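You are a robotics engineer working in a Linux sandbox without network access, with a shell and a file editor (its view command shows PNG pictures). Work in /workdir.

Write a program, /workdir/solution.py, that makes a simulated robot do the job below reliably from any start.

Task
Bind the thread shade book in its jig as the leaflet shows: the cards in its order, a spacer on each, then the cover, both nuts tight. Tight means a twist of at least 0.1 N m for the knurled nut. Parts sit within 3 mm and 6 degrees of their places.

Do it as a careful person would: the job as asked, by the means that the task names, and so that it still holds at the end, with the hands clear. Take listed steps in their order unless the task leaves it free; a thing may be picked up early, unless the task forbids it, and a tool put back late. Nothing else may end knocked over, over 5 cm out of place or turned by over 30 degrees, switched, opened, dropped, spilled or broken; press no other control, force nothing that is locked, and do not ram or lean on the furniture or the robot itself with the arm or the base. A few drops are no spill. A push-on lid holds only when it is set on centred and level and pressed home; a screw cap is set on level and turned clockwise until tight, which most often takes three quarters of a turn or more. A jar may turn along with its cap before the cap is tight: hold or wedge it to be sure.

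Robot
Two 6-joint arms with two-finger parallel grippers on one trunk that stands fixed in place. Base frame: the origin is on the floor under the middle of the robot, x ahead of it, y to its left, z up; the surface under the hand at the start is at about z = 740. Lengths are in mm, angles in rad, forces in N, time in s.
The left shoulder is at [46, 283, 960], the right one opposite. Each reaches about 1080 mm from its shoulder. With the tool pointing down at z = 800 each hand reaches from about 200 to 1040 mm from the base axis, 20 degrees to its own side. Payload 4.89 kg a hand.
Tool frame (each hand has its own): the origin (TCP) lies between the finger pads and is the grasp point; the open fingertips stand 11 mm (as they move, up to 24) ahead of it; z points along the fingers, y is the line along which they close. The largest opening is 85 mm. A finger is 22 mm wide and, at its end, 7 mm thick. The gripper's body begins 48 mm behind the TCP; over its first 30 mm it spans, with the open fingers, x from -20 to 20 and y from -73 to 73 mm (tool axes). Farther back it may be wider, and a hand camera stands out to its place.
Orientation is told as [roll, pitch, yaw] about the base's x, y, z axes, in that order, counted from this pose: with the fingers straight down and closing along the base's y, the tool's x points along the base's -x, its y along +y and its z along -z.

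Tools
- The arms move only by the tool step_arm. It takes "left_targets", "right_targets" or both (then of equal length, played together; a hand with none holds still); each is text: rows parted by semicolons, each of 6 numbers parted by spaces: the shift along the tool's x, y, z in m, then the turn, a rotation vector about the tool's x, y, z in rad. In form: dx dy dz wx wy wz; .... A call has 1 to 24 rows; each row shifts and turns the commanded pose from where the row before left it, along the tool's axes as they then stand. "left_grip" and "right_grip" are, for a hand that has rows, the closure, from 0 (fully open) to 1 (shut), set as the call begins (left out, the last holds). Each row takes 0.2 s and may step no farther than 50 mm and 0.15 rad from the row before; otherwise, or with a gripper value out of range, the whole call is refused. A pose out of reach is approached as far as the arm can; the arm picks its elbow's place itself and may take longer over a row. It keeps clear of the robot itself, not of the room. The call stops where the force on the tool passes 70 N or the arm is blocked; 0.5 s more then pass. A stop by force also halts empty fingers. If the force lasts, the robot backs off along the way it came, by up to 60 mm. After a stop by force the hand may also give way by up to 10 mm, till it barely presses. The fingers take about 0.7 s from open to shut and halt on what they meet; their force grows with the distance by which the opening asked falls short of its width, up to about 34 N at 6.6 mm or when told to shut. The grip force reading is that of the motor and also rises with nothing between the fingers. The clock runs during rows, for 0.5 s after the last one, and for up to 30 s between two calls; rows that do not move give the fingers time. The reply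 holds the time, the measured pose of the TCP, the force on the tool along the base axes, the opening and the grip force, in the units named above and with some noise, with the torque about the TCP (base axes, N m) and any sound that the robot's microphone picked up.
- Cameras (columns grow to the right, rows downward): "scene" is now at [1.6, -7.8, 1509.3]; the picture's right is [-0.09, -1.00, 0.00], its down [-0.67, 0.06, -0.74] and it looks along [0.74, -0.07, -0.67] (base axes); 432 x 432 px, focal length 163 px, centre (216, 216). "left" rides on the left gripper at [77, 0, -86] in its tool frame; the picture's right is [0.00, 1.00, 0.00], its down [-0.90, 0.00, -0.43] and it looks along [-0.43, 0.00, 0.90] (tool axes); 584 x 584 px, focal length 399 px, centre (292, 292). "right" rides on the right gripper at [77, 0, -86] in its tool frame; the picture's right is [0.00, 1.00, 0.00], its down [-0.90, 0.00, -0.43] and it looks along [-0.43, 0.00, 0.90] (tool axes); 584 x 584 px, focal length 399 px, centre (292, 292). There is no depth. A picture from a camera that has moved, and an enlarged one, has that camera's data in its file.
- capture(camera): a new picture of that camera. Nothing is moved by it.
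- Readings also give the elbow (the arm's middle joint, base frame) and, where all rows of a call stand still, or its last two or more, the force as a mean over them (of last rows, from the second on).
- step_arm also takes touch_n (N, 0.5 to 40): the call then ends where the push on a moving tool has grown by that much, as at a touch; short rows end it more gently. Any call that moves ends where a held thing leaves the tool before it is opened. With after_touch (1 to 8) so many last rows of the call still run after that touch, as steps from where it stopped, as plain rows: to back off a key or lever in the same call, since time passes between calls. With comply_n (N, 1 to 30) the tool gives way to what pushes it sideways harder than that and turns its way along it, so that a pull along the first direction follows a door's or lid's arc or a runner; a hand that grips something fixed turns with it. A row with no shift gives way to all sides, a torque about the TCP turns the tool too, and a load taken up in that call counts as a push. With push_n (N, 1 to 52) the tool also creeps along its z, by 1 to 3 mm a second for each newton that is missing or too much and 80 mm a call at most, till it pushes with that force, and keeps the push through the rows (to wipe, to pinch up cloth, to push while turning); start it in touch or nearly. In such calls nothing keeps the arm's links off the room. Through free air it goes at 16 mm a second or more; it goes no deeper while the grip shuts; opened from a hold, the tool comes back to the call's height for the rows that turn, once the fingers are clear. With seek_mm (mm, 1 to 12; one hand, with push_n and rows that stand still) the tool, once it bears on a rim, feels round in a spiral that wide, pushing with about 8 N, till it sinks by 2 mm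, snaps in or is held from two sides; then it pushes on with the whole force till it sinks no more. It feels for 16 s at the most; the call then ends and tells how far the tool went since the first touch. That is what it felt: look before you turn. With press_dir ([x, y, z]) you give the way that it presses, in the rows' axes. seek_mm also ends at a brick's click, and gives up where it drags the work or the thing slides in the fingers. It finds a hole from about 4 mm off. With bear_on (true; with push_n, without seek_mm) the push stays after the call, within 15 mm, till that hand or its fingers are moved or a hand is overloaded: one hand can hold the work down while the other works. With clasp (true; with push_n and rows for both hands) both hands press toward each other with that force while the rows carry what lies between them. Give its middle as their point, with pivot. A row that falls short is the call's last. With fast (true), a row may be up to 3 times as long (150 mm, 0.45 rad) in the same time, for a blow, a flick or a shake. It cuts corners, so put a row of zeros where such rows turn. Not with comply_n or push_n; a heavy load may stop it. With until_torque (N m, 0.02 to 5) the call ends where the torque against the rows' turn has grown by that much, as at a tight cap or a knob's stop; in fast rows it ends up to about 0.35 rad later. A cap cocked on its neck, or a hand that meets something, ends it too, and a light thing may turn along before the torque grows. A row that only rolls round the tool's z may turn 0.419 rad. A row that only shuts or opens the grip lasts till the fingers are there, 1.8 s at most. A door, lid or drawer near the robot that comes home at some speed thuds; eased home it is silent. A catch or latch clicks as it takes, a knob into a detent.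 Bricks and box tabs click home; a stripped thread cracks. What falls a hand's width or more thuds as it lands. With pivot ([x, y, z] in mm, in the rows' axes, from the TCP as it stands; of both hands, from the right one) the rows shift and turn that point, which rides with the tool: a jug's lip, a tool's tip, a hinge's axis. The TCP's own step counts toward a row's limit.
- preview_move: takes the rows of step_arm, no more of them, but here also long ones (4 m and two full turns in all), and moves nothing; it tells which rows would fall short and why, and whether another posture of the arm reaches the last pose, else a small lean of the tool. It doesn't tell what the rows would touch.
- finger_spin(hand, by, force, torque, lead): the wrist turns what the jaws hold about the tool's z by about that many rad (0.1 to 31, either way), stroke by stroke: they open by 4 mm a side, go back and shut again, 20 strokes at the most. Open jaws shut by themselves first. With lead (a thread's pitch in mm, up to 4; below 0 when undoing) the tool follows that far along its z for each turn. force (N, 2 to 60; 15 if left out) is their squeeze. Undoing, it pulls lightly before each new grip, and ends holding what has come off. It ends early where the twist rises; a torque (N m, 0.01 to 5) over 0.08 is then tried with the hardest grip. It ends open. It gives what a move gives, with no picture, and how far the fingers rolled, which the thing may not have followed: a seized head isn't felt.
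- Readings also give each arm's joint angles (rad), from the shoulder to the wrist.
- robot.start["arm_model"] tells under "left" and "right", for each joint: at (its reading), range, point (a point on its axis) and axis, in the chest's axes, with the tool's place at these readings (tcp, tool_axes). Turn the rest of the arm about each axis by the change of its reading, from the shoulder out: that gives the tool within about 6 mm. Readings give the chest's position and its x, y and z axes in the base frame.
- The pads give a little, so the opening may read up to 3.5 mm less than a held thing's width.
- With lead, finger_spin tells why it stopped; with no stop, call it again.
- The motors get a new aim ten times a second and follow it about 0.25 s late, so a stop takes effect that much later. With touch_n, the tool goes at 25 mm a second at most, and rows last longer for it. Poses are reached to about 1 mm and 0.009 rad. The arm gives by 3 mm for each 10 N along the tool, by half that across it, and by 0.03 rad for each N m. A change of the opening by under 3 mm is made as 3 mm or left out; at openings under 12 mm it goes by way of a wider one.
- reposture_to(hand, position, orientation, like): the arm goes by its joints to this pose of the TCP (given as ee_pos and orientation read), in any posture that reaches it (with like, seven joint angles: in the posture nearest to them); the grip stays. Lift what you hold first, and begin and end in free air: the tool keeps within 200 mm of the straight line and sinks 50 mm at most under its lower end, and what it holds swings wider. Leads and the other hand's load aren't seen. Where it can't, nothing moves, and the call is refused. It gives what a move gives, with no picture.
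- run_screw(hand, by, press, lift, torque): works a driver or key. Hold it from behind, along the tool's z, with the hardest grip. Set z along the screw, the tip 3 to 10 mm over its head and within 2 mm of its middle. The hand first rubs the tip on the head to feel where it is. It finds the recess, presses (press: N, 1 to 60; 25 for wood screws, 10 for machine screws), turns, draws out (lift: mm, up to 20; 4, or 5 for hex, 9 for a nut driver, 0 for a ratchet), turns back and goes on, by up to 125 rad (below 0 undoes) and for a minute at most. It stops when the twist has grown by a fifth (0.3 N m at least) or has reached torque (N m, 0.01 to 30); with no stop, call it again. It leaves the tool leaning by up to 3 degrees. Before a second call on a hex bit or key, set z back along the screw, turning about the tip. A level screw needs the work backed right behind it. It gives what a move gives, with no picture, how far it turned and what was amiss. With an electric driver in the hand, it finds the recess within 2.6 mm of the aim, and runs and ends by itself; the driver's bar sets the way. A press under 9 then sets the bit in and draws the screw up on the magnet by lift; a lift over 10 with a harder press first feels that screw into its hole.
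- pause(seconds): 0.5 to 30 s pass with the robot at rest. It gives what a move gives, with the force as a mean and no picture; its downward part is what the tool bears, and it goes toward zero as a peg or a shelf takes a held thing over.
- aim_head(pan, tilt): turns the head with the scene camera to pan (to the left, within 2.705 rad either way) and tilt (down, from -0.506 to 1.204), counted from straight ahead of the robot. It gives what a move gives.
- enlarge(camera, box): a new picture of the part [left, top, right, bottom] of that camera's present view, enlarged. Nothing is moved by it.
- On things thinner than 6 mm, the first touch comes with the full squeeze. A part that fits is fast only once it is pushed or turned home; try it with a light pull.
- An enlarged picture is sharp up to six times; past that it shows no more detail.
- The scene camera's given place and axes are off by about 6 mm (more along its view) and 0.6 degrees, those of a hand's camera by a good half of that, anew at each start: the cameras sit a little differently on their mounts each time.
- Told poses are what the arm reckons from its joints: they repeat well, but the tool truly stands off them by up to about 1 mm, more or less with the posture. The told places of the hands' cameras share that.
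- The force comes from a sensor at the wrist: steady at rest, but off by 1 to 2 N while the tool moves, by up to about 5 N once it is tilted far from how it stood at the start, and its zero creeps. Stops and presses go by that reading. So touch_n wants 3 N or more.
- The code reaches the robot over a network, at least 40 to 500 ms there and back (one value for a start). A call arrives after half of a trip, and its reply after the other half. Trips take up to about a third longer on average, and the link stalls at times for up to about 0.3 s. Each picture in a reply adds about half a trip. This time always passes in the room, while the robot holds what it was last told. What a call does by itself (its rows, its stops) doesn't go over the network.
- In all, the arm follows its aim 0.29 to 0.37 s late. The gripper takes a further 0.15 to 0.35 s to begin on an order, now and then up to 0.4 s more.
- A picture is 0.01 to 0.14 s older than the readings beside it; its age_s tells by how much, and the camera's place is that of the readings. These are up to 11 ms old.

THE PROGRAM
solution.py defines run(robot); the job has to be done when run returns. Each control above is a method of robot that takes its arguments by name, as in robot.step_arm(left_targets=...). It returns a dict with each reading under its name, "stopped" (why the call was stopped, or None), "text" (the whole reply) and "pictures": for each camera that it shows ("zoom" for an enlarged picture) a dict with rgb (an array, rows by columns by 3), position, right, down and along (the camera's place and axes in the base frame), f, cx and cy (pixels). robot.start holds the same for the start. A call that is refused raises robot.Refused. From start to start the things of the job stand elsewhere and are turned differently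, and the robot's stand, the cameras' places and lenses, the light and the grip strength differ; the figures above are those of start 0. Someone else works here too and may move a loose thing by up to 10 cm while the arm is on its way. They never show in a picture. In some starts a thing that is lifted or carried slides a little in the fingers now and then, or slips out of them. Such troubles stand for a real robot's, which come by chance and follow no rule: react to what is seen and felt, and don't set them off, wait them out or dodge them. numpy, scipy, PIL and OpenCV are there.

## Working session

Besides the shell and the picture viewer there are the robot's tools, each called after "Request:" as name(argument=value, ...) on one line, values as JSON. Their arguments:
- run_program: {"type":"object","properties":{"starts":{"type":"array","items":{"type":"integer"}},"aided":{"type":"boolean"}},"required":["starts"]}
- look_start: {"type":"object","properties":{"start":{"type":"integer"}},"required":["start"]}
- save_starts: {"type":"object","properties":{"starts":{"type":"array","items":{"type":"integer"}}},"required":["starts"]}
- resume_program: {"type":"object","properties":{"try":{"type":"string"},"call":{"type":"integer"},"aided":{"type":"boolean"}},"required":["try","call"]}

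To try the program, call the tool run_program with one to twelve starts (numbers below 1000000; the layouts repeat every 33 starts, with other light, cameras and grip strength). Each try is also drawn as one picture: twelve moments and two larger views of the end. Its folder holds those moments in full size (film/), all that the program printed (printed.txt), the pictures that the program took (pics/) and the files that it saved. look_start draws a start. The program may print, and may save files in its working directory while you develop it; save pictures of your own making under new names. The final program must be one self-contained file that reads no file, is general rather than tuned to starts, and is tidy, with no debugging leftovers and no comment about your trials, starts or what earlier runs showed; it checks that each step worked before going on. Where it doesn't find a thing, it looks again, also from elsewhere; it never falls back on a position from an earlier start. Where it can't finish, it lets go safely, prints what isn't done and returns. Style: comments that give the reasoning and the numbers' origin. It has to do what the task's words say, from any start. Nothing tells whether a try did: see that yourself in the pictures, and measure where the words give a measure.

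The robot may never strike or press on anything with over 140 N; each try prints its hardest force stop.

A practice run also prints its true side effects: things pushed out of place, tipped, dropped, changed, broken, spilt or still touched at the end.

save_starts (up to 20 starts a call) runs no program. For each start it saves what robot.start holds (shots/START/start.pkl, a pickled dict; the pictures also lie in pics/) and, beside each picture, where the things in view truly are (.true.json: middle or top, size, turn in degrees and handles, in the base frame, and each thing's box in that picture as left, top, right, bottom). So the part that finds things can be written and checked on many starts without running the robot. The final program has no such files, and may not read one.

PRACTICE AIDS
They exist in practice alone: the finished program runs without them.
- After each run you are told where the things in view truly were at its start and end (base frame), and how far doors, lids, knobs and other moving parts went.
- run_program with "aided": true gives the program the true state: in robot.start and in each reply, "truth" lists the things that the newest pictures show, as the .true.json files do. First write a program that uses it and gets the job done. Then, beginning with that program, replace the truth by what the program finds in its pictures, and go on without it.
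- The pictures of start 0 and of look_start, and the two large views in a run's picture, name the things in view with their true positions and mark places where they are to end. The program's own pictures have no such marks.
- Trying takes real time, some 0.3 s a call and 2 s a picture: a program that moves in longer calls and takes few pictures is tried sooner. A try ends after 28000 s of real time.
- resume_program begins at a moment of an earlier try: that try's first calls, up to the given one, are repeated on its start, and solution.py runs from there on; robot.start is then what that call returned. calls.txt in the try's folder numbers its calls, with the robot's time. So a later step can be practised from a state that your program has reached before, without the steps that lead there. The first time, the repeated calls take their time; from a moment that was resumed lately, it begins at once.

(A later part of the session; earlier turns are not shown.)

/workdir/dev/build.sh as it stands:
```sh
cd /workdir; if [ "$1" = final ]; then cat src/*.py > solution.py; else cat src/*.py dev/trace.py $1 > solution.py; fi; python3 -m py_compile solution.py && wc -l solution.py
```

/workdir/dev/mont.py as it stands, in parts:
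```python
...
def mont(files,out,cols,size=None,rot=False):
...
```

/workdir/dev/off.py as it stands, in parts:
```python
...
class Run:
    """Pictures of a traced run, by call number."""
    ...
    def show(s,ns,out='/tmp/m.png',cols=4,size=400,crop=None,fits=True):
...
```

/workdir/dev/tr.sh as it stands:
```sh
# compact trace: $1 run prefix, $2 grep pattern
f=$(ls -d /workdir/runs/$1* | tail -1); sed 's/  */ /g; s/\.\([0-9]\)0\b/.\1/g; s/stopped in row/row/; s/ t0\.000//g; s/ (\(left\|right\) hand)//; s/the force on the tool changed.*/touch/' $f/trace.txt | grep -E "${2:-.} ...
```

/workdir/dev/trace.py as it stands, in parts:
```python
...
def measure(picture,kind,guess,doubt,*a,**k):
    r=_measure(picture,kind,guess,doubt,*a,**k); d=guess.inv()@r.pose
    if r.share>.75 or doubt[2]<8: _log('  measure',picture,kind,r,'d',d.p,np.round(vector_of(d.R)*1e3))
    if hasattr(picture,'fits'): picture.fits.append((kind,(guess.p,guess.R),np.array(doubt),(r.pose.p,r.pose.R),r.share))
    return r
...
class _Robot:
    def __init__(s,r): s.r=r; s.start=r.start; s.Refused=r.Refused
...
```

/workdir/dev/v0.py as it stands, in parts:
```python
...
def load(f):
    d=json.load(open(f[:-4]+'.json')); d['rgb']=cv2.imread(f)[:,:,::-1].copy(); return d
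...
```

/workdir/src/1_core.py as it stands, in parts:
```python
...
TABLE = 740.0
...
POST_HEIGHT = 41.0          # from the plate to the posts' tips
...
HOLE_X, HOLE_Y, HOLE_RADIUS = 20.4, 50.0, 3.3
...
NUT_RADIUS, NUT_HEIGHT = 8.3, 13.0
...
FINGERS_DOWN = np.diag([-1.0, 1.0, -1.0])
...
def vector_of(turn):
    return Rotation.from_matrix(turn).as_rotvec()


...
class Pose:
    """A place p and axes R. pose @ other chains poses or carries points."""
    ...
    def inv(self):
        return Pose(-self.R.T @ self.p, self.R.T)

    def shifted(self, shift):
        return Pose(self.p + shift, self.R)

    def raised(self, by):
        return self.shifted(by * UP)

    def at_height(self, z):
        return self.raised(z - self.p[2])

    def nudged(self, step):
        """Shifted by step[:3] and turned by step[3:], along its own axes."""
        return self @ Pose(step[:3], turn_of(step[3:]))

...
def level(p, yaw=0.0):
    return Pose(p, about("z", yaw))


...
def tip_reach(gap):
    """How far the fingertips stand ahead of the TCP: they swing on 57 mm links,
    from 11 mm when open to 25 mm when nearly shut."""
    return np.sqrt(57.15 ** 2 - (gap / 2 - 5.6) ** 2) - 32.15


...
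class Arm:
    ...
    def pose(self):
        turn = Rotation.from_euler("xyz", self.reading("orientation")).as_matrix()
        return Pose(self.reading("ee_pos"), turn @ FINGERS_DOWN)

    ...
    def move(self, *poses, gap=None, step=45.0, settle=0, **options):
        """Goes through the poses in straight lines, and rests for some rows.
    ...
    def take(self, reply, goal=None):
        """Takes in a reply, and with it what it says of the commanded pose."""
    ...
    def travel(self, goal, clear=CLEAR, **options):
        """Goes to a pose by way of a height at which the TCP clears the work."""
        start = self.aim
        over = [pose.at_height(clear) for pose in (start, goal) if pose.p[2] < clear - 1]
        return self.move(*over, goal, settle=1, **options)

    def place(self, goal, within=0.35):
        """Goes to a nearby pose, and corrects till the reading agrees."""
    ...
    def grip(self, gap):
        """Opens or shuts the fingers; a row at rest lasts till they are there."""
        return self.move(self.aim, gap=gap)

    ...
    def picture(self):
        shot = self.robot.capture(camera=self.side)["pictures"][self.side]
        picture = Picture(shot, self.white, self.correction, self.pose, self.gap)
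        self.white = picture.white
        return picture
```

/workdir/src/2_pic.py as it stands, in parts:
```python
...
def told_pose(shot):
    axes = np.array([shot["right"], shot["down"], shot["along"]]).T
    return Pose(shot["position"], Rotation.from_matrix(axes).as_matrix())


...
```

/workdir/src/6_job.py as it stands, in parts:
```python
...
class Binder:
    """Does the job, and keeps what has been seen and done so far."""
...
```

```bash
cd /workdir && cat dev/trace.py dev/off.py; ls runs | tail -20; tail -30 runs/012_start6/calls.txt | cut -c1-200
```

```text
# ======== development tracing (not part of the final program) ========
import pickle as _pk
_LOG=open('trace.txt','w'); _PICS=[]; _CLOCK=[0]; _N=[0]
np.set_printoptions(precision=1,suppress=True,linewidth=250)
def _s(v):
    if isinstance(v,Pose): return f"<{v.p[0]:.1f},{v.p[1]:.1f},{v.p[2]:.1f} y{v.yaw:.3f} t{v.tilt:.3f}>"
    if isinstance(v,Fit): return f"{_s(v.pose)} sh {v.share:.2f}"
    if isinstance(v,Arm): return v.side[0].upper()
    if isinstance(v,Picture): return f"pic{getattr(v,'n','')}"
    if isinstance(v,(tuple,list)): return '('+','.join(_s(x) for x in v)+')'
    if isinstance(v,dict): return '{'+' '.join(f'{_s(k)}:{_s(x)}' for k,x in v.items())+'}'
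    if isinstance(v,(float,np.floating)): return f"{v:.2f}"
    return str(v)
def _log(*a): print(f"[{_N[0]} {_CLOCK[0]:.0f}]",*[_s(x) for x in a],file=_LOG,flush=True)
def _wrap(cls,name):
    f=getattr(cls,name)
    def g(self,*a,**k):
        _log('>',name,*a); r=f(self,*a,**k); _log('<',name,r,*([self.places] if name=='survey' else [self.jig,a[0].correction.p] if name=='calibrate' else [])); return r
    setattr(cls,name,g)
for _n in [n for n,f in vars(Binder).items() if callable(f) and n not in('__init__','use','views','seat','arms_for','plan','next_place','bind','post','held','sight_posts')]: _wrap(Binder,_n)
_measure=measure
def measure(picture,kind,guess,doubt,*a,**k):
    r=_measure(picture,kind,guess,doubt,*a,**k); d=guess.inv()@r.pose
    if r.share>.75 or doubt[2]<8: _log('  measure',picture,kind,r,'d',d.p,np.round(vector_of(d.R)*1e3))
    if hasattr(picture,'fits'): picture.fits.append((kind,(guess.p,guess.R),np.array(doubt),(r.pose.p,r.pose.R),r.share))
    return r
_move=Arm.move
def _mv(self,*a,**k):
    r=_move(self,*a,**k)
    if r=='fell short': _log('  SHORT',self,a[-1],self.pose,self.span(a[-1]),self.reply['text'][:200].replace(chr(10),' '))
    return r
Arm.move=_mv
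_picture=Arm.picture
def _pic(self):
    p=_picture(self); p.n=_N[0]; p.fits=[]
    _PICS.append(dict(n=p.n,side=self.side,f=p.f,c=p.centre,cam=(p.camera.p,p.camera.R),tool=(p.tool.p,p.tool.R),gap=p.gap,white=p.white,fits=p.fits)); return p
Arm.picture=_pic
class _Robot:
    def __init__(s,r): s.r=r; s.start=r.start; s.Refused=r.Refused
    def __getattr__(s,n):
        f=getattr(s.r,n)
        def g(**k):
            _N[0]+=1; r=f(**k); _CLOCK[0]=r.get('clock',_CLOCK[0])
            h=k.get('hand') or ('left' if 'left_targets' in k else 'right')
            if n not in('capture','enlarge','aim_head'):
                if r['stopped'] or n!='step_arm' or 'touch_n' in k or 'push_n' in k or 'sound' in r['text'] or k.get(h+'_grip')==1:
                    _log('  ',n,h[0],r[h+'_ee_pos'],'F',r[h+'_force'],'gap',r[h+'_finger_gap'],'STOP '+r['stopped'][:75] if r['stopped'] else '',*[l[:150] for l in r['text'].split('\n') if 'sound' in l or 'heard' in l])
                if n!='step_arm' or 'push_n' in k: _log('      ',{a:b for a,b in k.items() if 'targets' not in a},[l[:400] for l in r['text'].split('\n') if not l.startswith(('left_','right_','clock','chest','head'))])
            return r
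        return g
_run=run
def run(robot):
    try: _run(_Robot(robot))
    finally: _pk.dump(_PICS,open('pics.pkl','wb')); _log('end')
import pickle,sys,glob,time
sys.path.insert(0,'dev'); from mont import mont
exec(''.join(open(f).read() for f in sorted(glob.glob('src/*.py'))))
np.set_printoptions(precision=2,suppress=True,linewidth=200)
def load8(s):
    log,T,st=pickle.load(open(f'runs/008_start{s}/log.pkl','rb'))
    class R: start=st
    A={h:Arm(R,h) for h in('left','right')}
    def pic(i):
        tag,h,shot,rd,tr,_=log[i]; a=A[h]
        p=Picture(shot,a.white,a.correction,told_pose(shot)@a.mount.inv(),rd[h+'_finger_gap']); a.white=p.white
        return p
    pic(0);pic(2)
    return log,T,A,pic
NAME={**{c:c+' shade card' for c in COLOURS},'cover':'stitched cover','spacer':'spine spacer','nut':'knurled nut','jig':'back board'}
def calib(log,A,pic,h,J):
    idx=[i for i,l in enumerate(log) if l[0]=='jig' and l[1]==h]
    A[h].correction=Pose(); P=[pic(i) for i in idx]
    return P,idx
def draw(p,kind,pose,k=1.5,corr=Pose()):
    im=cv2.resize(p.rgb[:,:,::-1].astype(np.uint8),None,fx=k,fy=k,interpolation=cv2.INTER_CUBIC)
    cam=p.camera@corr
    pts,_,_=outline(kind,pose.inv()@cam.p)
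    for u in p.project(pose@pts,cam): cv2.circle(im,tuple(np.int32(np.clip((u+.5)*k,-99,9999))),1,(0,255,0) if kind!='green' else (0,0,255),-1)
    return im
def calib_all(s):
    log,T,A,pic=load8(s); J=level([*T['back board'][0]['centre'][:2],PLATE]); out={}
    for h in A:
        P,idx=calib(log,A,pic,h,J)
        seen=[climb(p,'jig',J,(8,8,5,0,0,.03)) for p in P]
        corners=dots((-29,29),(-75,75),3)
        d=np.r_[10,10,.3,.002,.002,.05,4,4,6,.01,.01,.01]
        def res(x):
            x=x*d
            return np.r_[np.concatenate([(p.project(J.nudged(x[:6])@corners,p.camera.nudged(x[6:]))-p.project(q@corners)).ravel()/2 for p,(q,_) in zip(P,seen)]),x/d]
        x=least_squares(res,np.zeros(12)).x*d
        A[h].correction=c0=Pose().nudged(x[6:]); P=[pic(i) for i in idx]
        f=fit(P,'jig',J.nudged(x[:6]).at_height(PLATE),np.r_[3,3,.3,.002,.002,.03,4,4,4,.01,.01,.01])
        A[h].correction=c0@f.correction
        out[h]=(f.pose,[pic(i) for i in idx])
    return log,T,A,pic,out
class Run:
    """Pictures of a traced run, by call number."""
    def __init__(s,name):
        s.dir=sorted(glob.glob(f'runs/{name}*'))[-1] if not name.startswith('runs') else name
        s.info=pickle.load(open(s.dir+'/pics.pkl','rb'))
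        files=[f for f in sorted(glob.glob(s.dir+'/pics/*.png'),key=lambda f:int(f.split('/')[-1].split('_')[0])) if not f.split('/')[-1].startswith('000') and f.endswith(('left.png','right.png'))]
        s.files={d['n']:f for d,f in zip(s.info,files[-len(s.info):])}; s.by={d['n']:d for d in s.info}
    def pic(s,n):
        d=s.by[n]; p=Picture.__new__(Picture); p.rgb=cv2.imread(s.files[n])[:,:,::-1].astype(np.float32); p.f=d['f']; p.centre=d['c']; p.camera=Pose(*d['cam']); p.tool=Pose(*d['tool']); p.gap=d['gap']; p.white=d['white']; p.fits=d['fits']; p.n=n; return p
    def show(s,ns,out='/tmp/m.png',cols=4,size=400,crop=None,fits=True):
        ims=[]
        for n in ns:
            p=s.pic(n); im=cv2.resize(p.rgb[:,:,::-1].astype(np.uint8),None,fx=2,fy=2,interpolation=cv2.INTER_CUBIC)
            for kind,g,D,r,sh in (p.fits if fits else []):
                r=Pose(*r)
                for u in p.project(r@outline(kind,r.inv()@p.camera.p)[0]): cv2.circle(im,tuple(np.int32(np.clip((u+.5)*2,-99,9999))),2,(255,0,255),-1)
            if crop: im=im[crop[1]*2:crop[3]*2,crop[0]*2:crop[2]*2].copy()
            cv2.putText(im,str(n),(8,40),0,1.4,(0,0,255),2); ims.append(im)
        mont(ims,out,cols,size)
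COL=dict(red=(0,0,255),yellow=(0,220,255),green=(0,200,0),blue=(255,60,0),purple=(200,0,160),pale=(255,255,255),table=(90,90,90))
def classim(p): return sum(p.classes[k][...,None]*np.array(c) for k,c in COL.items()).clip(0,255).astype(np.uint8)
def warm(p):
    b=(cv2.GaussianBlur(p.rgb,(0,0),1)+3)/(p.white+3); return np.log(b[...,0]/b[...,2])
005_start2
005_start3
005_start4
005_start5
005_start6
005_start7
005_start8
005_start9
006_start0
007_start0
008_start1
008_start11
008_start25
008_start5
008_start6
008_start7
009_start6
010_start6
011_start6
012_start6
199 329.5 s step_arm
200 331.3 s step_arm
201 335.2 s step_arm
202 335.3 s capture
203 336.5 s step_arm
204 337.8 s step_arm
205 337.9 s capture
206 343.1 s step_arm
207 344.0 s step_arm
208 345.4 s step_arm
209 346.3 s step_arm
210 348.1 s step_arm
211 348.2 s capture
212 352.3 s step_arm
213 354.9 s step_arm
214 354.9 s capture
215 356.1 s step_arm
216 357.4 s step_arm
217 359.6 s step_arm
218 362.7 s step_arm
219 362.8 s capture
220 364.0 s step_arm
221 365.4 s step_arm
222 365.4 s capture
223 366.9 s step_arm
224 367.8 s step_arm
225 369.6 s step_arm
226 369.7 s capture
227 373.2 s step_arm
228 374.4 s step_arm
```

View /workdir/start0/pics/000_scene.png

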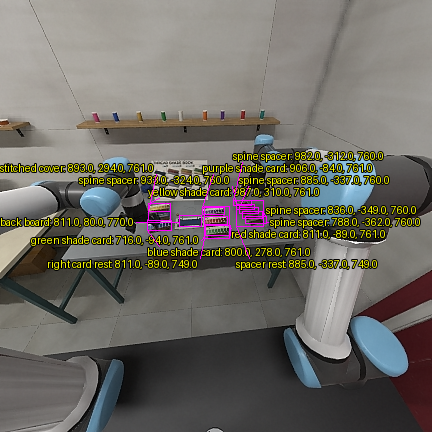

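```bash
cd /workdir && python3 - <<'E'
exec(open('dev/off.py').read())
R=Run('012'); print(list(R.by)[:30])
a=cv2.imread(R.files[226]); b=cv2.imread('runs/005_start3/pics/006_zoom.png'); c=cv2.imread('runs/005_start3/pics/007_zoom.png')
print(a.shape,b.shape,c.shape)
mont([a,b,c],'/tmp/m.png',3,600)
E
sh dev/tr.sh 012 'survey' 1500 | tail -1
```

```text
[4, 7, 9, 11, 13, 17, 19, 21, 23, 25, 27, 30, 34, 36, 39, 43, 48, 51, 57, 59, 64, 70, 74, 77, 82, 85, 89, 92, 97, 100]
[39 90] < survey None {spacer:(<779.1,-328.7,759.0 y0.236>,<876.8,-302.7,764.7 y0.236 t0.043>,<828.8,-313.3,759.0 y0.234>,<682.6,-348.6,759.0 y0.222>,<731.3,-336.8,759.0 y0.229>) cover:(<842.3,331.1,759.0 y-0.051>) red:(<850.4,-101.0,759.0 y0.027>) yellow:(<936.8,326.0,759.0 y-0.057>) green:(<754.9,-105.1,759.0 y0.029>) blue:(<748.4,336.3,759.0 y-0.055>) purple:(<944.5,-98.9,759.0 y0.022>) nut:(<892.5,87.3,740.0 y-0.050>,<740.6,213.9,740.0 y-0.050>)}[ WARN:0@0.528] global loadsave.cpp:275 findDecoder imread_('runs/005_start3/pics/007_zoom.png'): can't open/read file: check file path/integrity
Traceback (most recent call last):
  File "<stdin>", line 4, in <module>
AttributeError: 'NoneType' object has no attribute 'shape'
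```

View /tmp/m.png

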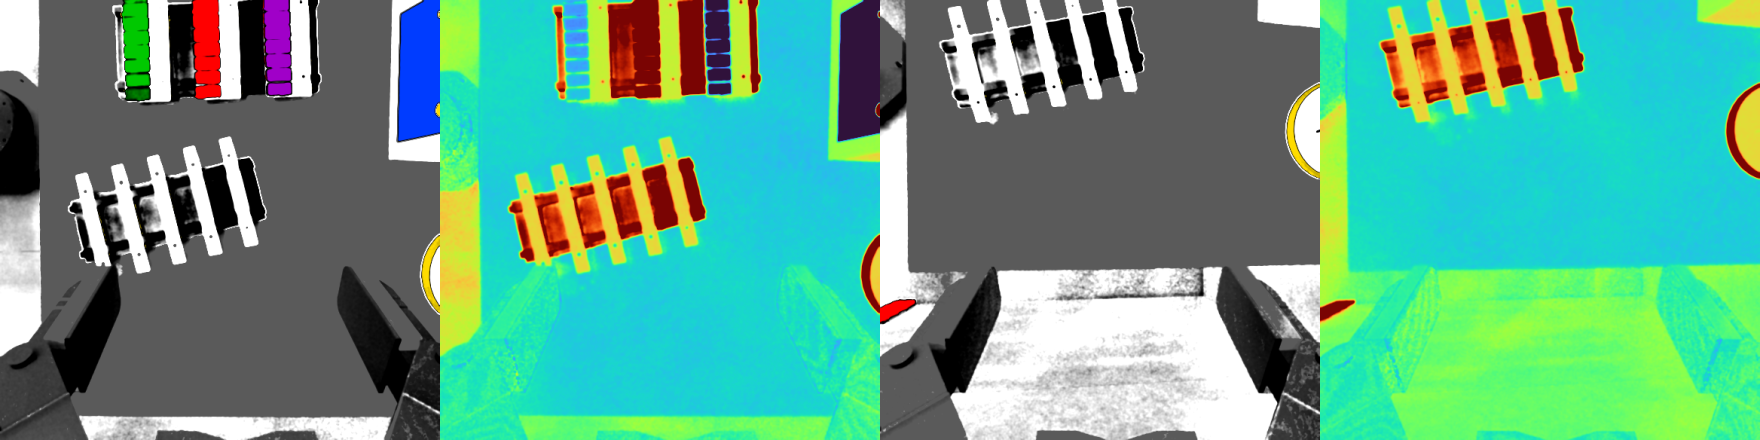

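```bash
cd /workdir && ls runs/005_start3/pics | grep zoom.png; python3 - <<'E'
exec(open('dev/off.py').read())
R=Run('012')
z=sorted(glob.glob('runs/005_start3/pics/*zoom.png'))
ims=[cv2.imread(R.files[226])]+[cv2.imread(f) for f in z[-2:]]
print([i.shape for i in ims])
mont(ims,'/tmp/m.png',3,600)
E
```

```text
005_zoom.png
006_zoom.png
[(584, 584, 3), (432, 432, 3), (432, 432, 3)]
```

View /tmp/m.png

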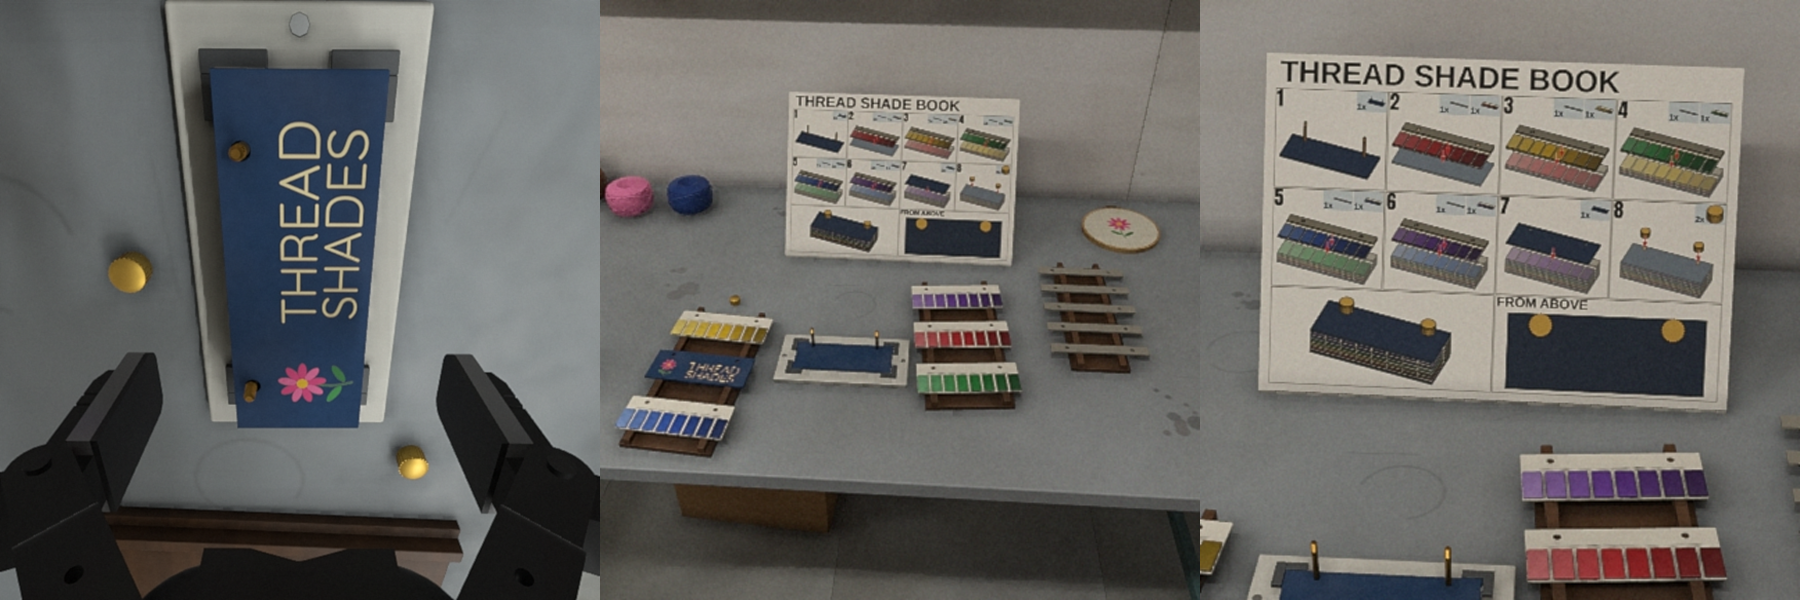

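```bash
cd /workdir && sh dev/tr.sh 012 '< calibrate|< seated|> seated' 200 | tail -30 | head -3; sh dev/tr.sh 012 . 200 | tail -16; python3 - <<'E'
exec(open('dev/off.py').read())
import json
R=Run('012')
np.set_printoptions(precision=6,suppress=True)
for n in (226,[k for k in R.by if R.by[k]['side']=='right'][-1]):
    d=R.by[n]; j=json.load(open(R.files[n][:-4]+'.json'))
    c=told_pose(j).inv()@Pose(*d['cam']); print(n,d['side'],list(map(float,np.r_[c.p,vector_of(c.R)].round(6))),d['white'])
E
```

```text
[13 27] < calibrate True {L:<811.0,79.4,749.3 y0.006>} [-1. 2.5 -3.1]
[23 48] < calibrate True {L:<811.0,79.4,749.3 y0.006> R:<811.3,79.8,750.1 y-0.003>} [-2.9 2.1 3.7]
[56 124] > seated R red
[211 348] > confirm L cover <842.3,331.1,759.0 y-0.051> <842.8,341.1,838.0 y1.520 t3.142> 66.0
[214 355] measure pic214 cover <843.3,330.0,759.1 y-0.051 t0.007> sh 0.93 d [ 1. -1. 0.1] [ 2. -7. 0.]
[214 355] < confirm <843.3,330.0,759.0 y-0.051>
[216 357] step_arm l (844.1,340.4,778.0) F (-0.2,0.0,0.3) gap 65.9 
[217 360] step_arm l (844.1,340.5,777.8) F (-0.1,0.7,0.3) gap 57.9 
[217 360] < pick (L,<10.5,0.0,18.8 y1.568 t3.139>)
[217 360] > thread L cover <10.5,0.0,18.8 y1.568 t3.139>
[219 363] measure pic219 cover <809.8,78.5,804.3 y-0.004 t0.010> sh 0.94 d [ 0.1 -0.4 -0.2] [ 7. 3. -0.]
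[221 365] step_arm l (810.7,89.7,798.7) F (-0.1,0.2,0.1) gap 57.9 
[222 365] measure pic222 cover <810.9,78.9,779.7 y0.005 t0.001> sh 0.93 d [ 0.1 0.2 -0. ] [ 0. -3. -1.]
[222 365] < thread True
[225 370] > seated L cover
[226 370] measure pic226 cover <810.8,78.9,776.7 y0.006 t0.013> sh 0.9 d [-0.4 0.1 -1.5] [ 9. -10. 0.]
[226 370] < seated True
[226 370] < add None
[228 374] end
226 left [-0.962403, 2.463359, -3.135428, -0.008349, 0.00441, -0.00983] [113.14266 117.49917 117.83452]
211 right [-2.891275, 2.101504, 3.686544, -0.002287, -0.005281, 0.003137] [107.94913  119.320274 125.14659 ]
```

```bash
cd /workdir && cat > dev/x_nut.py <<'E'

def _run(robot):
    b=Binder(robot); L,Rr=b.arms
    L.correction=Pose().nudged(np.array([-0.962403, 2.463359, -3.135428, -0.008349, 0.00441, -0.00983])); L.white=np.array([113.14,117.5,117.83],np.float32)
    jig=level((811.0,78.9,749.3),0.006); a=L
    nut=Pose((892.5,87.3,TABLE))
    a.travel(Pose(nut.p+(0,0,110),FINGERS_DOWN),gap=40)
    f=measure(a.picture(),'nut',nut,np.array([3,3,.3,.003,.003,.001]),3); nut=Pose(f.pose.p).at_height(TABLE)
    grasp=Pose((0,0,3+tip_reach(2*NUT_RADIUS)),FINGERS_DOWN)
    a.move((nut@grasp).raised(20),gap=26); a.place((nut@grasp).raised(14))
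    measure(a.picture(),'nut',nut,np.array([1,1,.3,.003,.003,.001]),3)
    a.move(nut@grasp,step=6,touch_n=6); a.grip(0)
    hold=a.pose.inv()@nut
    post=jig@Pose((HOLE_X,HOLE_Y,POST_HEIGHT))
    post=Pose(post.p)
    a.travel((post@grasp).raised(12),clear=(post@grasp).raised(12).p[2])
    measure(a.picture(),'nut',a.pose@hold,np.array([1,.3,1,.02,.02,.001]),3)
    a.place((post@grasp).raised(3)); a.picture()
    a.move(a.aim.raised(-10),step=2,touch_n=4); a.picture()
    for by in (3,6,12,24,31):
        r=robot.finger_spin(hand='left',by=by,lead=0.8,torque=0.15); a.take(r,None); print(r['text']); a.picture()
E
python3 - <<'E'
s=open('/workdir/dev/trace.py').read()
print('ok')
E
sh dev/build.sh dev/x_nut.py
```

```text
ok
1085 solution.py
```

Request:
resume_program(try="012_start6", call=226)

```text
start 6: the program crashed; ended at 370 s after 0 calls; force stops 0; side effects: none; picture: runs/013_start6/film.png
truly, at the start (base frame, mm): red shade card middle [849.0, -102.0, 761.0], turned -88.0 degrees; spine spacer middle [683.0, -350.0, 760.0], turned -76.0 degrees; yellow shade card middle [938.0, 325.0, 761.0], turned -93.0 degrees; spine spacer middle [731.0, -338.0, 760.0], turned -76.0 degrees; green shade card middle [754.0, -104.0, 761.0], turned -88.0 degrees; spine spacer middle [780.0, -327.0, 760.0], turned -76.0 degrees; blue shade card middle [748.0, 336.0, 761.0], turned -93.0 degrees; spine spacer middle [828.0, -315.0, 760.0], turned -76.0 degrees; purple shade card middle [944.0, -99.0, 761.0], turned -88.0 degrees; spine spacer middle [877.0, -303.0, 760.0], turned -76.0 degrees; stitched cover middle [843.0, 330.0, 761.0], turned -93.0 degrees; knurled nut middle [740.0, 213.0, 746.0], turned -93.0 degrees; spacer rest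 middle [780.0, -327.0, 749.0], turned -76.0 degrees; left card rest middle [843.0, 330.0, 749.0], turned -93.0 degrees; back board middle [811.0, 80.0, 770.0], turned -90.0 degrees; right card rest middle [849.0, -102.0, 749.0], turned -88.0 degrees
truly, at the end (base frame, mm): spine spacer middle [831.0, 79.0, 776.0], turned -90.0 degrees; stitched cover middle [811.0, 79.0, 779.0], turned -90.0 degrees; knurled nut middle [892.0, 88.0, 746.0], turned -180.0 degrees; knurled nut middle [740.0, 213.0, 746.0], turned -93.0 degrees; back board middle [811.0, 80.0, 770.0], turned -90.0 degrees; right card rest middle [849.0, -102.0, 749.0], turned -88.0 degrees; left card rest middle [843.0, 330.0, 749.0], turned -93.0 degrees; spacer rest middle [780.0, -327.0, 749.0], turned -76.0 degrees; shade book leaflet middle [1191.0, -51.0, 873.0], turned -92.0 degrees
Traceback (most recent call last):
  File "solution.py", line 1063, in run
    try: _run(_Robot(robot))
         ~~~~^^^^^^^^^^^^^^^
  File "solution.py", line 1067, in _run
    b=Binder(robot); L,Rr=b.arms
  File "solution.py", line 727, in __init__
    self.arms = [Arm(robot, "left"), Arm(robot, "right")]
                                     ~~~^^^^^^^^^^^^^^^^
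  File "solution.py", line 161, in __init__
    self.mount = self.pose.inv() @ told_pose(robot.start["pictures"][side])
                                             ~~~~~~~~~~~~~~~~~~~~~~~^^^^^^
KeyError: 'right'
```

```bash
cd /workdir && python3 - <<'E'
s=open('dev/trace.py').read()
s=s.replace("    def __init__(s,r): s.r=r; s.start=r.start; s.Refused=r.Refused\n","""    def __init__(s,r):
        s.r=r; s.start=r.start; s.Refused=r.Refused
        if len(r.start.get('pictures',{}))<3:
            s.start=dict(r.start); s.start['pictures']={h:r.capture(camera=h)['pictures'][h] for h in('left','right')}
""")
open('dev/trace.py','w').write(s)
E
sh dev/build.sh dev/x_nut.py
```

```text
1088 solution.py
```

Request:
resume_program(try="012_start6", call=226)

```text
start 6: the program ran to its end; ended at 578 s after 28 calls; force stops 0; side effects: none; picture: runs/014_start6/film.png
truly, at the start (base frame, mm): red shade card middle [849.0, -102.0, 761.0], turned -88.0 degrees; spine spacer middle [683.0, -350.0, 760.0], turned -76.0 degrees; yellow shade card middle [938.0, 325.0, 761.0], turned -93.0 degrees; spine spacer middle [731.0, -338.0, 760.0], turned -76.0 degrees; green shade card middle [754.0, -104.0, 761.0], turned -88.0 degrees; spine spacer middle [780.0, -327.0, 760.0], turned -76.0 degrees; blue shade card middle [748.0, 336.0, 761.0], turned -93.0 degrees; spine spacer middle [828.0, -315.0, 760.0], turned -76.0 degrees; purple shade card middle [944.0, -99.0, 761.0], turned -88.0 degrees; spine spacer middle [877.0, -303.0, 760.0], turned -76.0 degrees; stitched cover middle [843.0, 330.0, 761.0], turned -93.0 degrees; knurled nut middle [740.0, 213.0, 746.0], turned -93.0 degrees; spacer rest middle [780.0, -327.0, 749.0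], turned -76.0 degrees; left card rest middle [843.0, 330.0, 749.0], turned -93.0 degrees; back board middle [811.0, 80.0, 770.0], turned -90.0 degrees; right card rest middle [849.0, -102.0, 749.0], turned -88.0 degrees
truly, at the end (base frame, mm): red shade card middle [812.0, 79.0, 755.0], turned -90.0 degrees; yellow shade card middle [811.0, 80.0, 760.0], turned -90.0 degrees; green shade card middle [811.0, 79.0, 765.0], turned -90.0 degrees; blue shade card middle [811.0, 80.0, 770.0], turned -90.0 degrees; stitched cover middle [811.0, 79.0, 780.0], turned -90.0 degrees; knurled nut middle [831.0, 129.0, 788.0], turned 154.0 degrees; knurled nut middle [740.0, 213.0, 746.0], turned -93.0 degrees; back board middle [811.0, 79.0, 769.0], turned -90.0 degrees; left card rest middle [843.0, 330.0, 749.0], turned -93.0 degrees; right card rest middle [849.0, -102.0, 749.0], turned -88.0 degrees; spacer rest middle [780.0, -327.0, 749.0], turned -76.0 degrees; shade book leaflet middle [1191.0, -51.0, 873.0], turned -92.0 degrees
, 0.82, 0.18]
left_wrist_torque: [-0.12, 0.04, -0.04]
left_finger_gap: 25.6
left_grasp_force: 0.0
left_joint angles: [0.204, 0.976, 0.0, 0.97, 1.934, 1.593, 0.159]
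left_elbow: [403.0, 341.9, 1198.0]
right_ee_pos: [600.7, -470.4, 999.9]
right_orientation: [0.0, 0.443, -1.569]
right_force: [0.0, 1.4, 0.1]
right_mean force: [-0.03, 1.25, 0.14]
right_wrist_torque: [-0.21, 0.01, 0.01]
right_finger_gap: 85.1
right_grasp_force: 0.0
right_joint angles: [-0.518, 0.192, 0.0, 1.733, 1.693, 1.19, 1.007]
right_elbow: [134.0, -454.0, 1376.8]
chest position: [-0.0, -0.2, 960.1]
chest axes: [[1.0, 0.0, 0.0], [0.0, 1.0, 0.0], [0.0, 0.0, 1.0]]
head pan, tilt: [-0.016, 0.794]
fingers rolled: 12.008
strokes: 6
clock: 565.7
left_ee_pos: [832.4, 129.4, 811.0]
left_orientation: [0.031, -0.002, 0.465]
left_force: [0.0, 0.2, -0.2]
left_mean force: [0.0, 0.47, -0.34]
left_wrist_torque: [-0.04, 0.0, -0.01]
left_finger_gap: 25.9
left_grasp_force: 0.0
left_joint angles: [0.204, 0.984, 0.0, 0.955, 1.922, 1.597, 0.67]
left_elbow: [404.9, 341.0, 1195.0]
right_ee_pos: [600.7, -470.4, 999.9]
right_orientation: [0.0, 0.443, -1.569]
right_force: [0.0, 1.1, 0.1]
right_mean force: [-0.08, 1.14, 0.17]
right_wrist_torque: [-0.17, -0.01, 0.02]
right_finger_gap: 85.1
right_grasp_force: 0.0
right_joint angles: [-0.518, 0.192, 0.0, 1.733, 1.693, 1.19, 1.007]
right_elbow: [134.0, -454.0, 1376.8]
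chest position: [-0.0, -0.2, 960.1]
chest axes: [[1.0, 0.0, 0.0], [0.0, 1.0, 0.0], [0.0, 0.0, 1.0]]
head pan, tilt: [-0.016, 0.794]
fingers rolled: 16.616
strokes: 9
stopped: the twist at the wrist rose to the torque asked for
clock: 578.1
left_ee_pos: [832.6, 129.5, 811.0]
left_orientation: [0.03, -0.002, 0.379]
left_force: [0.2, 0.3, 0.0]
left_mean force: [-0.15, 0.29, -0.09]
left_wrist_torque: [-0.06, 0.02, -0.02]
left_finger_gap: 25.9
left_grasp_force: 0.1
left_joint angles: [0.204, 0.983, 0.0, 0.958, 1.925, 1.597, 0.583]
left_elbow: [405.1, 341.1, 1195.9]
right_ee_pos: [600.7, -470.4, 999.9]
right_orientation: [0.0, 0.443, -1.569]
right_force: [0.0, 1.2, 0.3]
right_mean force: [-0.1, 1.13, 0.09]
right_wrist_torque: [-0.19, 0.0, 0.02]
right_finger_gap: 85.1
right_grasp_force: 0.0
right_joint angles: [-0.518, 0.192, 0.0, 1.733, 1.693, 1.19, 1.007]
right_elbow: [134.0, -454.0, 1376.8]
chest position: [-0.0, -0.2, 960.1]
chest axes: [[1.0, 0.0, 0.0], [0.0, 1.0, 0.0], [0.0, 0.0, 1.0]]
head pan, tilt: [-0.016, 0.794]
fingers rolled: 0.017
strokes: 2
stopped: the twist at the wrist rose to the torque asked for
```

```bash
cd /workdir && sh dev/tr.sh 014 . 260; grep -v -E '^(left_|right_|chest|head)' runs/014_start6/printed.txt | head -30; python3 - <<'E'
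exec(open('dev/off.py').read())
R=Run('014'); print(list(R.by))
R.show(list(R.by),cols=5,size=360,crop=(172,200,412,440))
E
```

```text
[2 374] measure pic2 nut <891.3,88.0,740.2 y-0.000 t0.001> sh 1.0 d [-1.2 0.7 0.2] [ 1. 0. -0.]
[8 380] measure pic8 nut <890.6,87.9,740.3 y-0.000 t0.001> sh 0.94 d [-0.7 -0.1 0.3] [ 1. 0. -0.]
[9 382] step_arm l (891.6,88.2,768.2) F (-0.2,0.2,0.7) gap 25.9 
[10 383] step_arm l (891.6,88.2,768.1) F (-0.5,0.6,0.2) gap 16.8 
[12 385] measure pic12 nut <830.4,128.7,802.2 y-0.000 t0.021> sh 1.0 d [-0.2 -0.4 -0.1] [19. 4. 0.]
[15 388] step_arm l (831.0,129.3,814.1) F (0.1,0.9,0.1) gap 16.8 STOP row 5: touch
[17 405] finger_spin l (831.2,129.7,814.0) F (-0.1,0.7,0.2) gap 25.6 
[17 405] {hand:left by:3 lead:0.8 torque:0.15} (fingers rolled: 3.002,strokes: 3)
[19 434] finger_spin l (831.5,129.3,813.6) F (-0.5,0.3,-0.2) gap 25.6 
[19 434] {hand:left by:6 lead:0.8 torque:0.15} (fingers rolled: 6.004,strokes: 4)
[21 486] finger_spin l (831.0,129.8,812.0) F (0.4,0.8,-0.1) gap 25.6 
[21 486] {hand:left by:12 lead:0.8 torque:0.15} (fingers rolled: 12.008,strokes: 6)
[23 566] finger_spin l (832.4,129.4,811.0) F (0.0,0.2,-0.2) gap 25.9 STOP the twist at the wrist rose to the torque asked for
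[23 566] {hand:left by:24 lead:0.8 torque:0.15} (fingers rolled: 16.616,strokes: 9,stopped: the twist at the wrist rose to the torque asked for)
[25 578] finger_spin l (832.6,129.5,811.0) F (0.2,0.3,0.0) gap 25.9 STOP the twist at the wrist rose to the torque asked for
[25 578] {hand:left by:31 lead:0.8 torque:0.15} (fingers rolled: 0.017,strokes: 2,stopped: the twist at the wrist rose to the torque asked for)
[26 578] end
clock: 404.8
fingers rolled: 3.002
strokes: 3
clock: 434.3
fingers rolled: 6.004
strokes: 4
clock: 485.5
fingers rolled: 12.008
strokes: 6
clock: 565.7
fingers rolled: 16.616
strokes: 9
stopped: the twist at the wrist rose to the torque asked for
clock: 578.1
fingers rolled: 0.017
strokes: 2
stopped: the twist at the wrist rose to the torque asked for
[2, 8, 12, 14, 16, 18, 20, 22, 24, 26]
```

View /tmp/m.png

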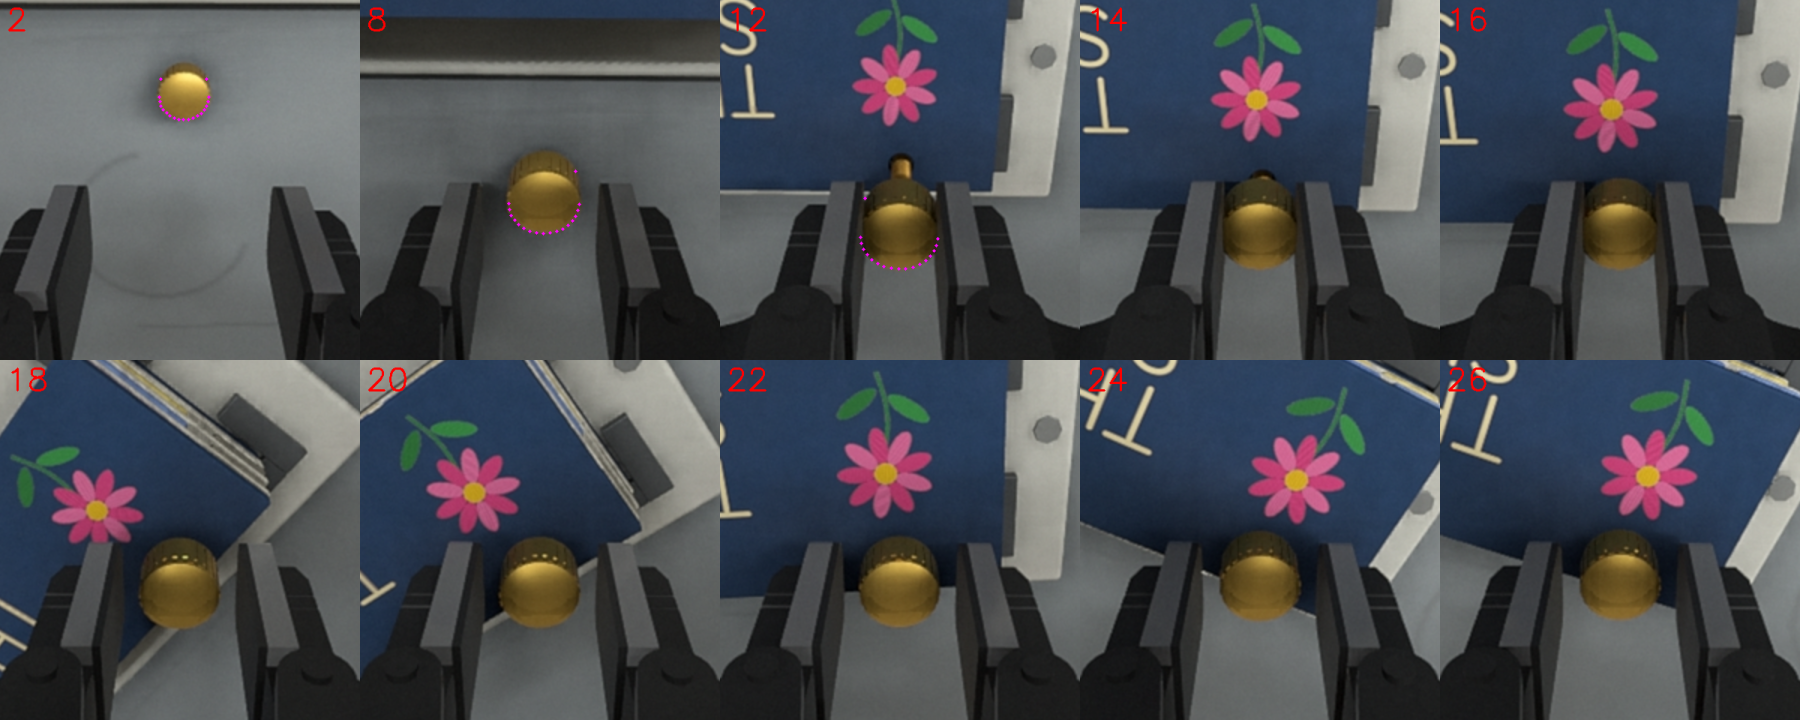

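```bash
cd /workdir; tail -19 runs/014_start6/calls.txt | head -8; cat > dev/x_nut2.py <<'E'

def _run(robot):
    b=Binder(robot); a=b.arms[0]
    a.correction=Pose().nudged(np.array([-0.962403, 2.463359, -3.135428, -0.008349, 0.00441, -0.00983])); a.white=np.array([113.14,117.5,117.83],np.float32)
    top=Pose((831.1,129.0,821.5),FINGERS_DOWN)
    for off in ((1,0),(0,-1.7),(-2.5,0),(2.5,2.5),(0,0)):
        a.place(top.shifted((*off,0)))
        a.move(a.aim.raised(-10),step=2,touch_n=4)
        a.move(a.aim,a.aim,push_n=8,seek_mm=4); a.picture()
        a.move(a.aim.raised(9),step=3)
    a.place(top); a.move(a.aim.raised(-10),step=2,touch_n=4)
    for by,tq in ((31,.15),(31,.15),(3,.2),(3,.3),(3,.45),(3,.7)):
        r=robot.finger_spin(hand='left',by=by,lead=0.8,torque=tq); a.take(r,None); a.picture()
E
sh dev/build.sh dev/x_nut2.py
```

```text
236 380.2 s capture
237 381.6 s step_arm
238 383.0 s step_arm
239 384.7 s step_arm
240 384.8 s capture
241 386.0 s step_arm
242 386.1 s capture
243 387.9 s step_arm
1080 solution.py
```

Request:
resume_program(try="014_start6", call=240)

```text
start 6: the program ran to its end; ended at 706 s after 49 calls; force stops 0; side effects: none; picture: runs/015_start6/film.png
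truly, at the start (base frame, mm): red shade card middle [849.0, -102.0, 761.0], turned -88.0 degrees; spine spacer middle [683.0, -350.0, 760.0], turned -76.0 degrees; yellow shade card middle [938.0, 325.0, 761.0], turned -93.0 degrees; spine spacer middle [731.0, -338.0, 760.0], turned -76.0 degrees; green shade card middle [754.0, -104.0, 761.0], turned -88.0 degrees; spine spacer middle [780.0, -327.0, 760.0], turned -76.0 degrees; blue shade card middle [748.0, 336.0, 761.0], turned -93.0 degrees; spine spacer middle [828.0, -315.0, 760.0], turned -76.0 degrees; purple shade card middle [944.0, -99.0, 761.0], turned -88.0 degrees; spine spacer middle [877.0, -303.0, 760.0], turned -76.0 degrees; stitched cover middle [843.0, 330.0, 761.0], turned -93.0 degrees; knurled nut middle [740.0, 213.0, 746.0], turned -93.0 degrees; spacer rest middle [780.0, -327.0, 749.0], turned -76.0 degrees; left card rest middle [843.0, 330.0, 749.0], turned -93.0 degrees; back board middle [811.0, 80.0, 770.0], turned -90.0 degrees; right card rest middle [849.0, -102.0, 749.0], turned -88.0 degrees
truly, at the end (base frame, mm): red shade card middle [811.0, 79.0, 755.0], turned -90.0 degrees; spine spacer middle [830.0, 79.0, 756.0], turned -90.0 degrees; yellow shade card middle [810.0, 79.0, 760.0], turned -90.0 degrees; spine spacer middle [831.0, 80.0, 761.0], turned -89.0 degrees; green shade card middle [810.0, 79.0, 765.0], turned -90.0 degrees; spine spacer middle [831.0, 80.0, 766.0], turned -89.0 degrees; blue shade card middle [810.0, 80.0, 770.0], turned -90.0 degrees; spine spacer middle [831.0, 80.0, 771.0], turned -90.0 degrees; purple shade card middle [810.0, 79.0, 775.0], turned -90.0 degrees; spine spacer middle [830.0, 79.0, 776.0], turned -90.0 degrees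; stitched cover middle [810.0, 79.0, 780.0], turned -90.0 degrees; knurled nut middle [831.0, 130.0, 788.0], turned -24.0 degrees; knurled nut middle [740.0, 213.0, 746.0], turned -93.0 degrees; back board middle [810.0, 80.0, 769.0], turned -90.0 degrees; left card rest middle [843.0, 330.0, 749.0], turned -93.0 degrees; right card rest middle [849.0, -102.0, 749.0], turned -88.0 degrees
```

```bash
cd /workdir; sh dev/tr.sh 015 . 330
```

```text
[2 388] step_arm l (831.8,129.0,815.4) F (-0.9,0.7,-2.8) gap 16.8 STOP row 5: touch
[3 405] step_arm l (836.1,130.2,813.0) F (-0.6,-3.4,7.3) gap 16.8 
[3 405] {push_n:8 seek_mm:4} (left joints allow a turn about the tool's z of: [3.142, -2.793],the left tool went since the first touch: [3.9, 1.2, -0.9])
[7 410] step_arm l (831.0,127.3,816.7) F (-0.3,0.0,1.3) gap 16.8 STOP row 5: touch
[8 421] step_arm l (833.9,129.3,812.0) F (-1.1,1.7,1.7) gap 16.8 STOP row 2: it sank and bears again, or is held from two 
[8 421] {push_n:8 seek_mm:4} (left joints allow a turn about the tool's z of: [3.142, -2.793],the left tool went since the first touch: [2.9, 1.7, -4.5],row 2: it sank and bears again, or is held from two sides; the commanded pose is now the measured one)
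[15 429] step_arm l (828.8,128.7,814.9) F (-0.3,0.2,-1.8) gap 16.8 STOP row 5: touch
[16 437] step_arm l (830.2,131.9,812.5) F (-0.7,-1.3,-0.5) gap 16.8 STOP row 2: it sank and bears again, or is held from two 
[16 437] {push_n:8 seek_mm:4} (left joints allow a turn about the tool's z of: [3.142, -2.793],the left tool went since the first touch: [0.7, 3.0, -1.2],row 2: it sank and bears again, or is held from two sides; the commanded pose is now the measured one)
[22 444] step_arm l (833.9,131.4,815.2) F (0.0,0.4,-1.8) gap 16.8 STOP row 5: touch
[23 454] step_arm l (832.2,132.3,811.2) F (-0.4,-0.9,0.7) gap 16.8 STOP row 2: it sank and bears again, or is held from two 
[23 454] {push_n:8 seek_mm:4} (left joints allow a turn about the tool's z of: [3.142, -2.793],the left tool went since the first touch: [-2.0, 0.6, -3.4],row 2: it sank and bears again, or is held from two sides; the commanded pose is now the measured one)
[27 458] step_arm l (831.5,128.9,814.0) F (0.3,0.4,-1.1) gap 16.8 STOP row 5: touch
[28 476] step_arm l (835.6,131.5,809.8) F (0.1,-8.3,5.8) gap 16.8 
[28 476] {push_n:8 seek_mm:4} (left joints allow a turn about the tool's z of: [3.142, -2.793],the left tool went since the first touch: [3.2, 2.1, -3.1])
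[35 483] step_arm l (831.2,129.0,813.3) F (0.4,0.3,0.8) gap 16.8 STOP row 5: touch
[36 548] finger_spin l (832.8,129.8,810.4) F (0.1,0.4,-0.4) gap 25.9 
[36 548] {hand:left by:31 lead:0.8 torque:0.15} (fingers rolled: 18.5,strokes: 7)
[38 610] finger_spin l (830.8,130.2,809.7) F (-0.2,0.8,-0.3) gap 25.9 
[38 610] {hand:left by:31 lead:0.8 torque:0.15} (fingers rolled: 15.708,strokes: 6)
[40 634] finger_spin l (830.8,130.0,809.6) F (-0.2,0.6,0.1) gap 25.9 
[40 634] {hand:left by:3 lead:0.8 torque:0.2} (fingers rolled: 3.002,strokes: 3)
[42 658] finger_spin l (830.9,129.8,809.4) F (0.1,0.8,0.2) gap 25.9 
[42 658] {hand:left by:3 lead:0.8 torque:0.3} (fingers rolled: 3.002,strokes: 3)
[44 682] finger_spin l (831.4,129.6,809.2) F (-0.2,0.5,0.1) gap 25.6 
[44 682] {hand:left by:3 lead:0.8 torque:0.45} (fingers rolled: 3.002,strokes: 3)
[46 706] finger_spin l (830.7,129.0,809.3) F (0.2,0.7,-0.3) gap 25.6 
[46 706] {hand:left by:3 lead:0.8 torque:0.7} (fingers rolled: 3.002,strokes: 3)
[47 706] end
```

```bash
cd /workdir && ls runs/015_start6; python3 - <<'E'
exec(open('dev/off.py').read())
R=Run('015'); print(list(R.by))
R.show(list(R.by),cols=6,size=300,crop=(212,250,372,410))
E
```

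```text
calls.txt
film
film.png
pics
pics.pkl
printed.txt
solution.py
trace.txt
[4, 9, 17, 24, 29, 37, 39, 41, 43, 45, 47]
```

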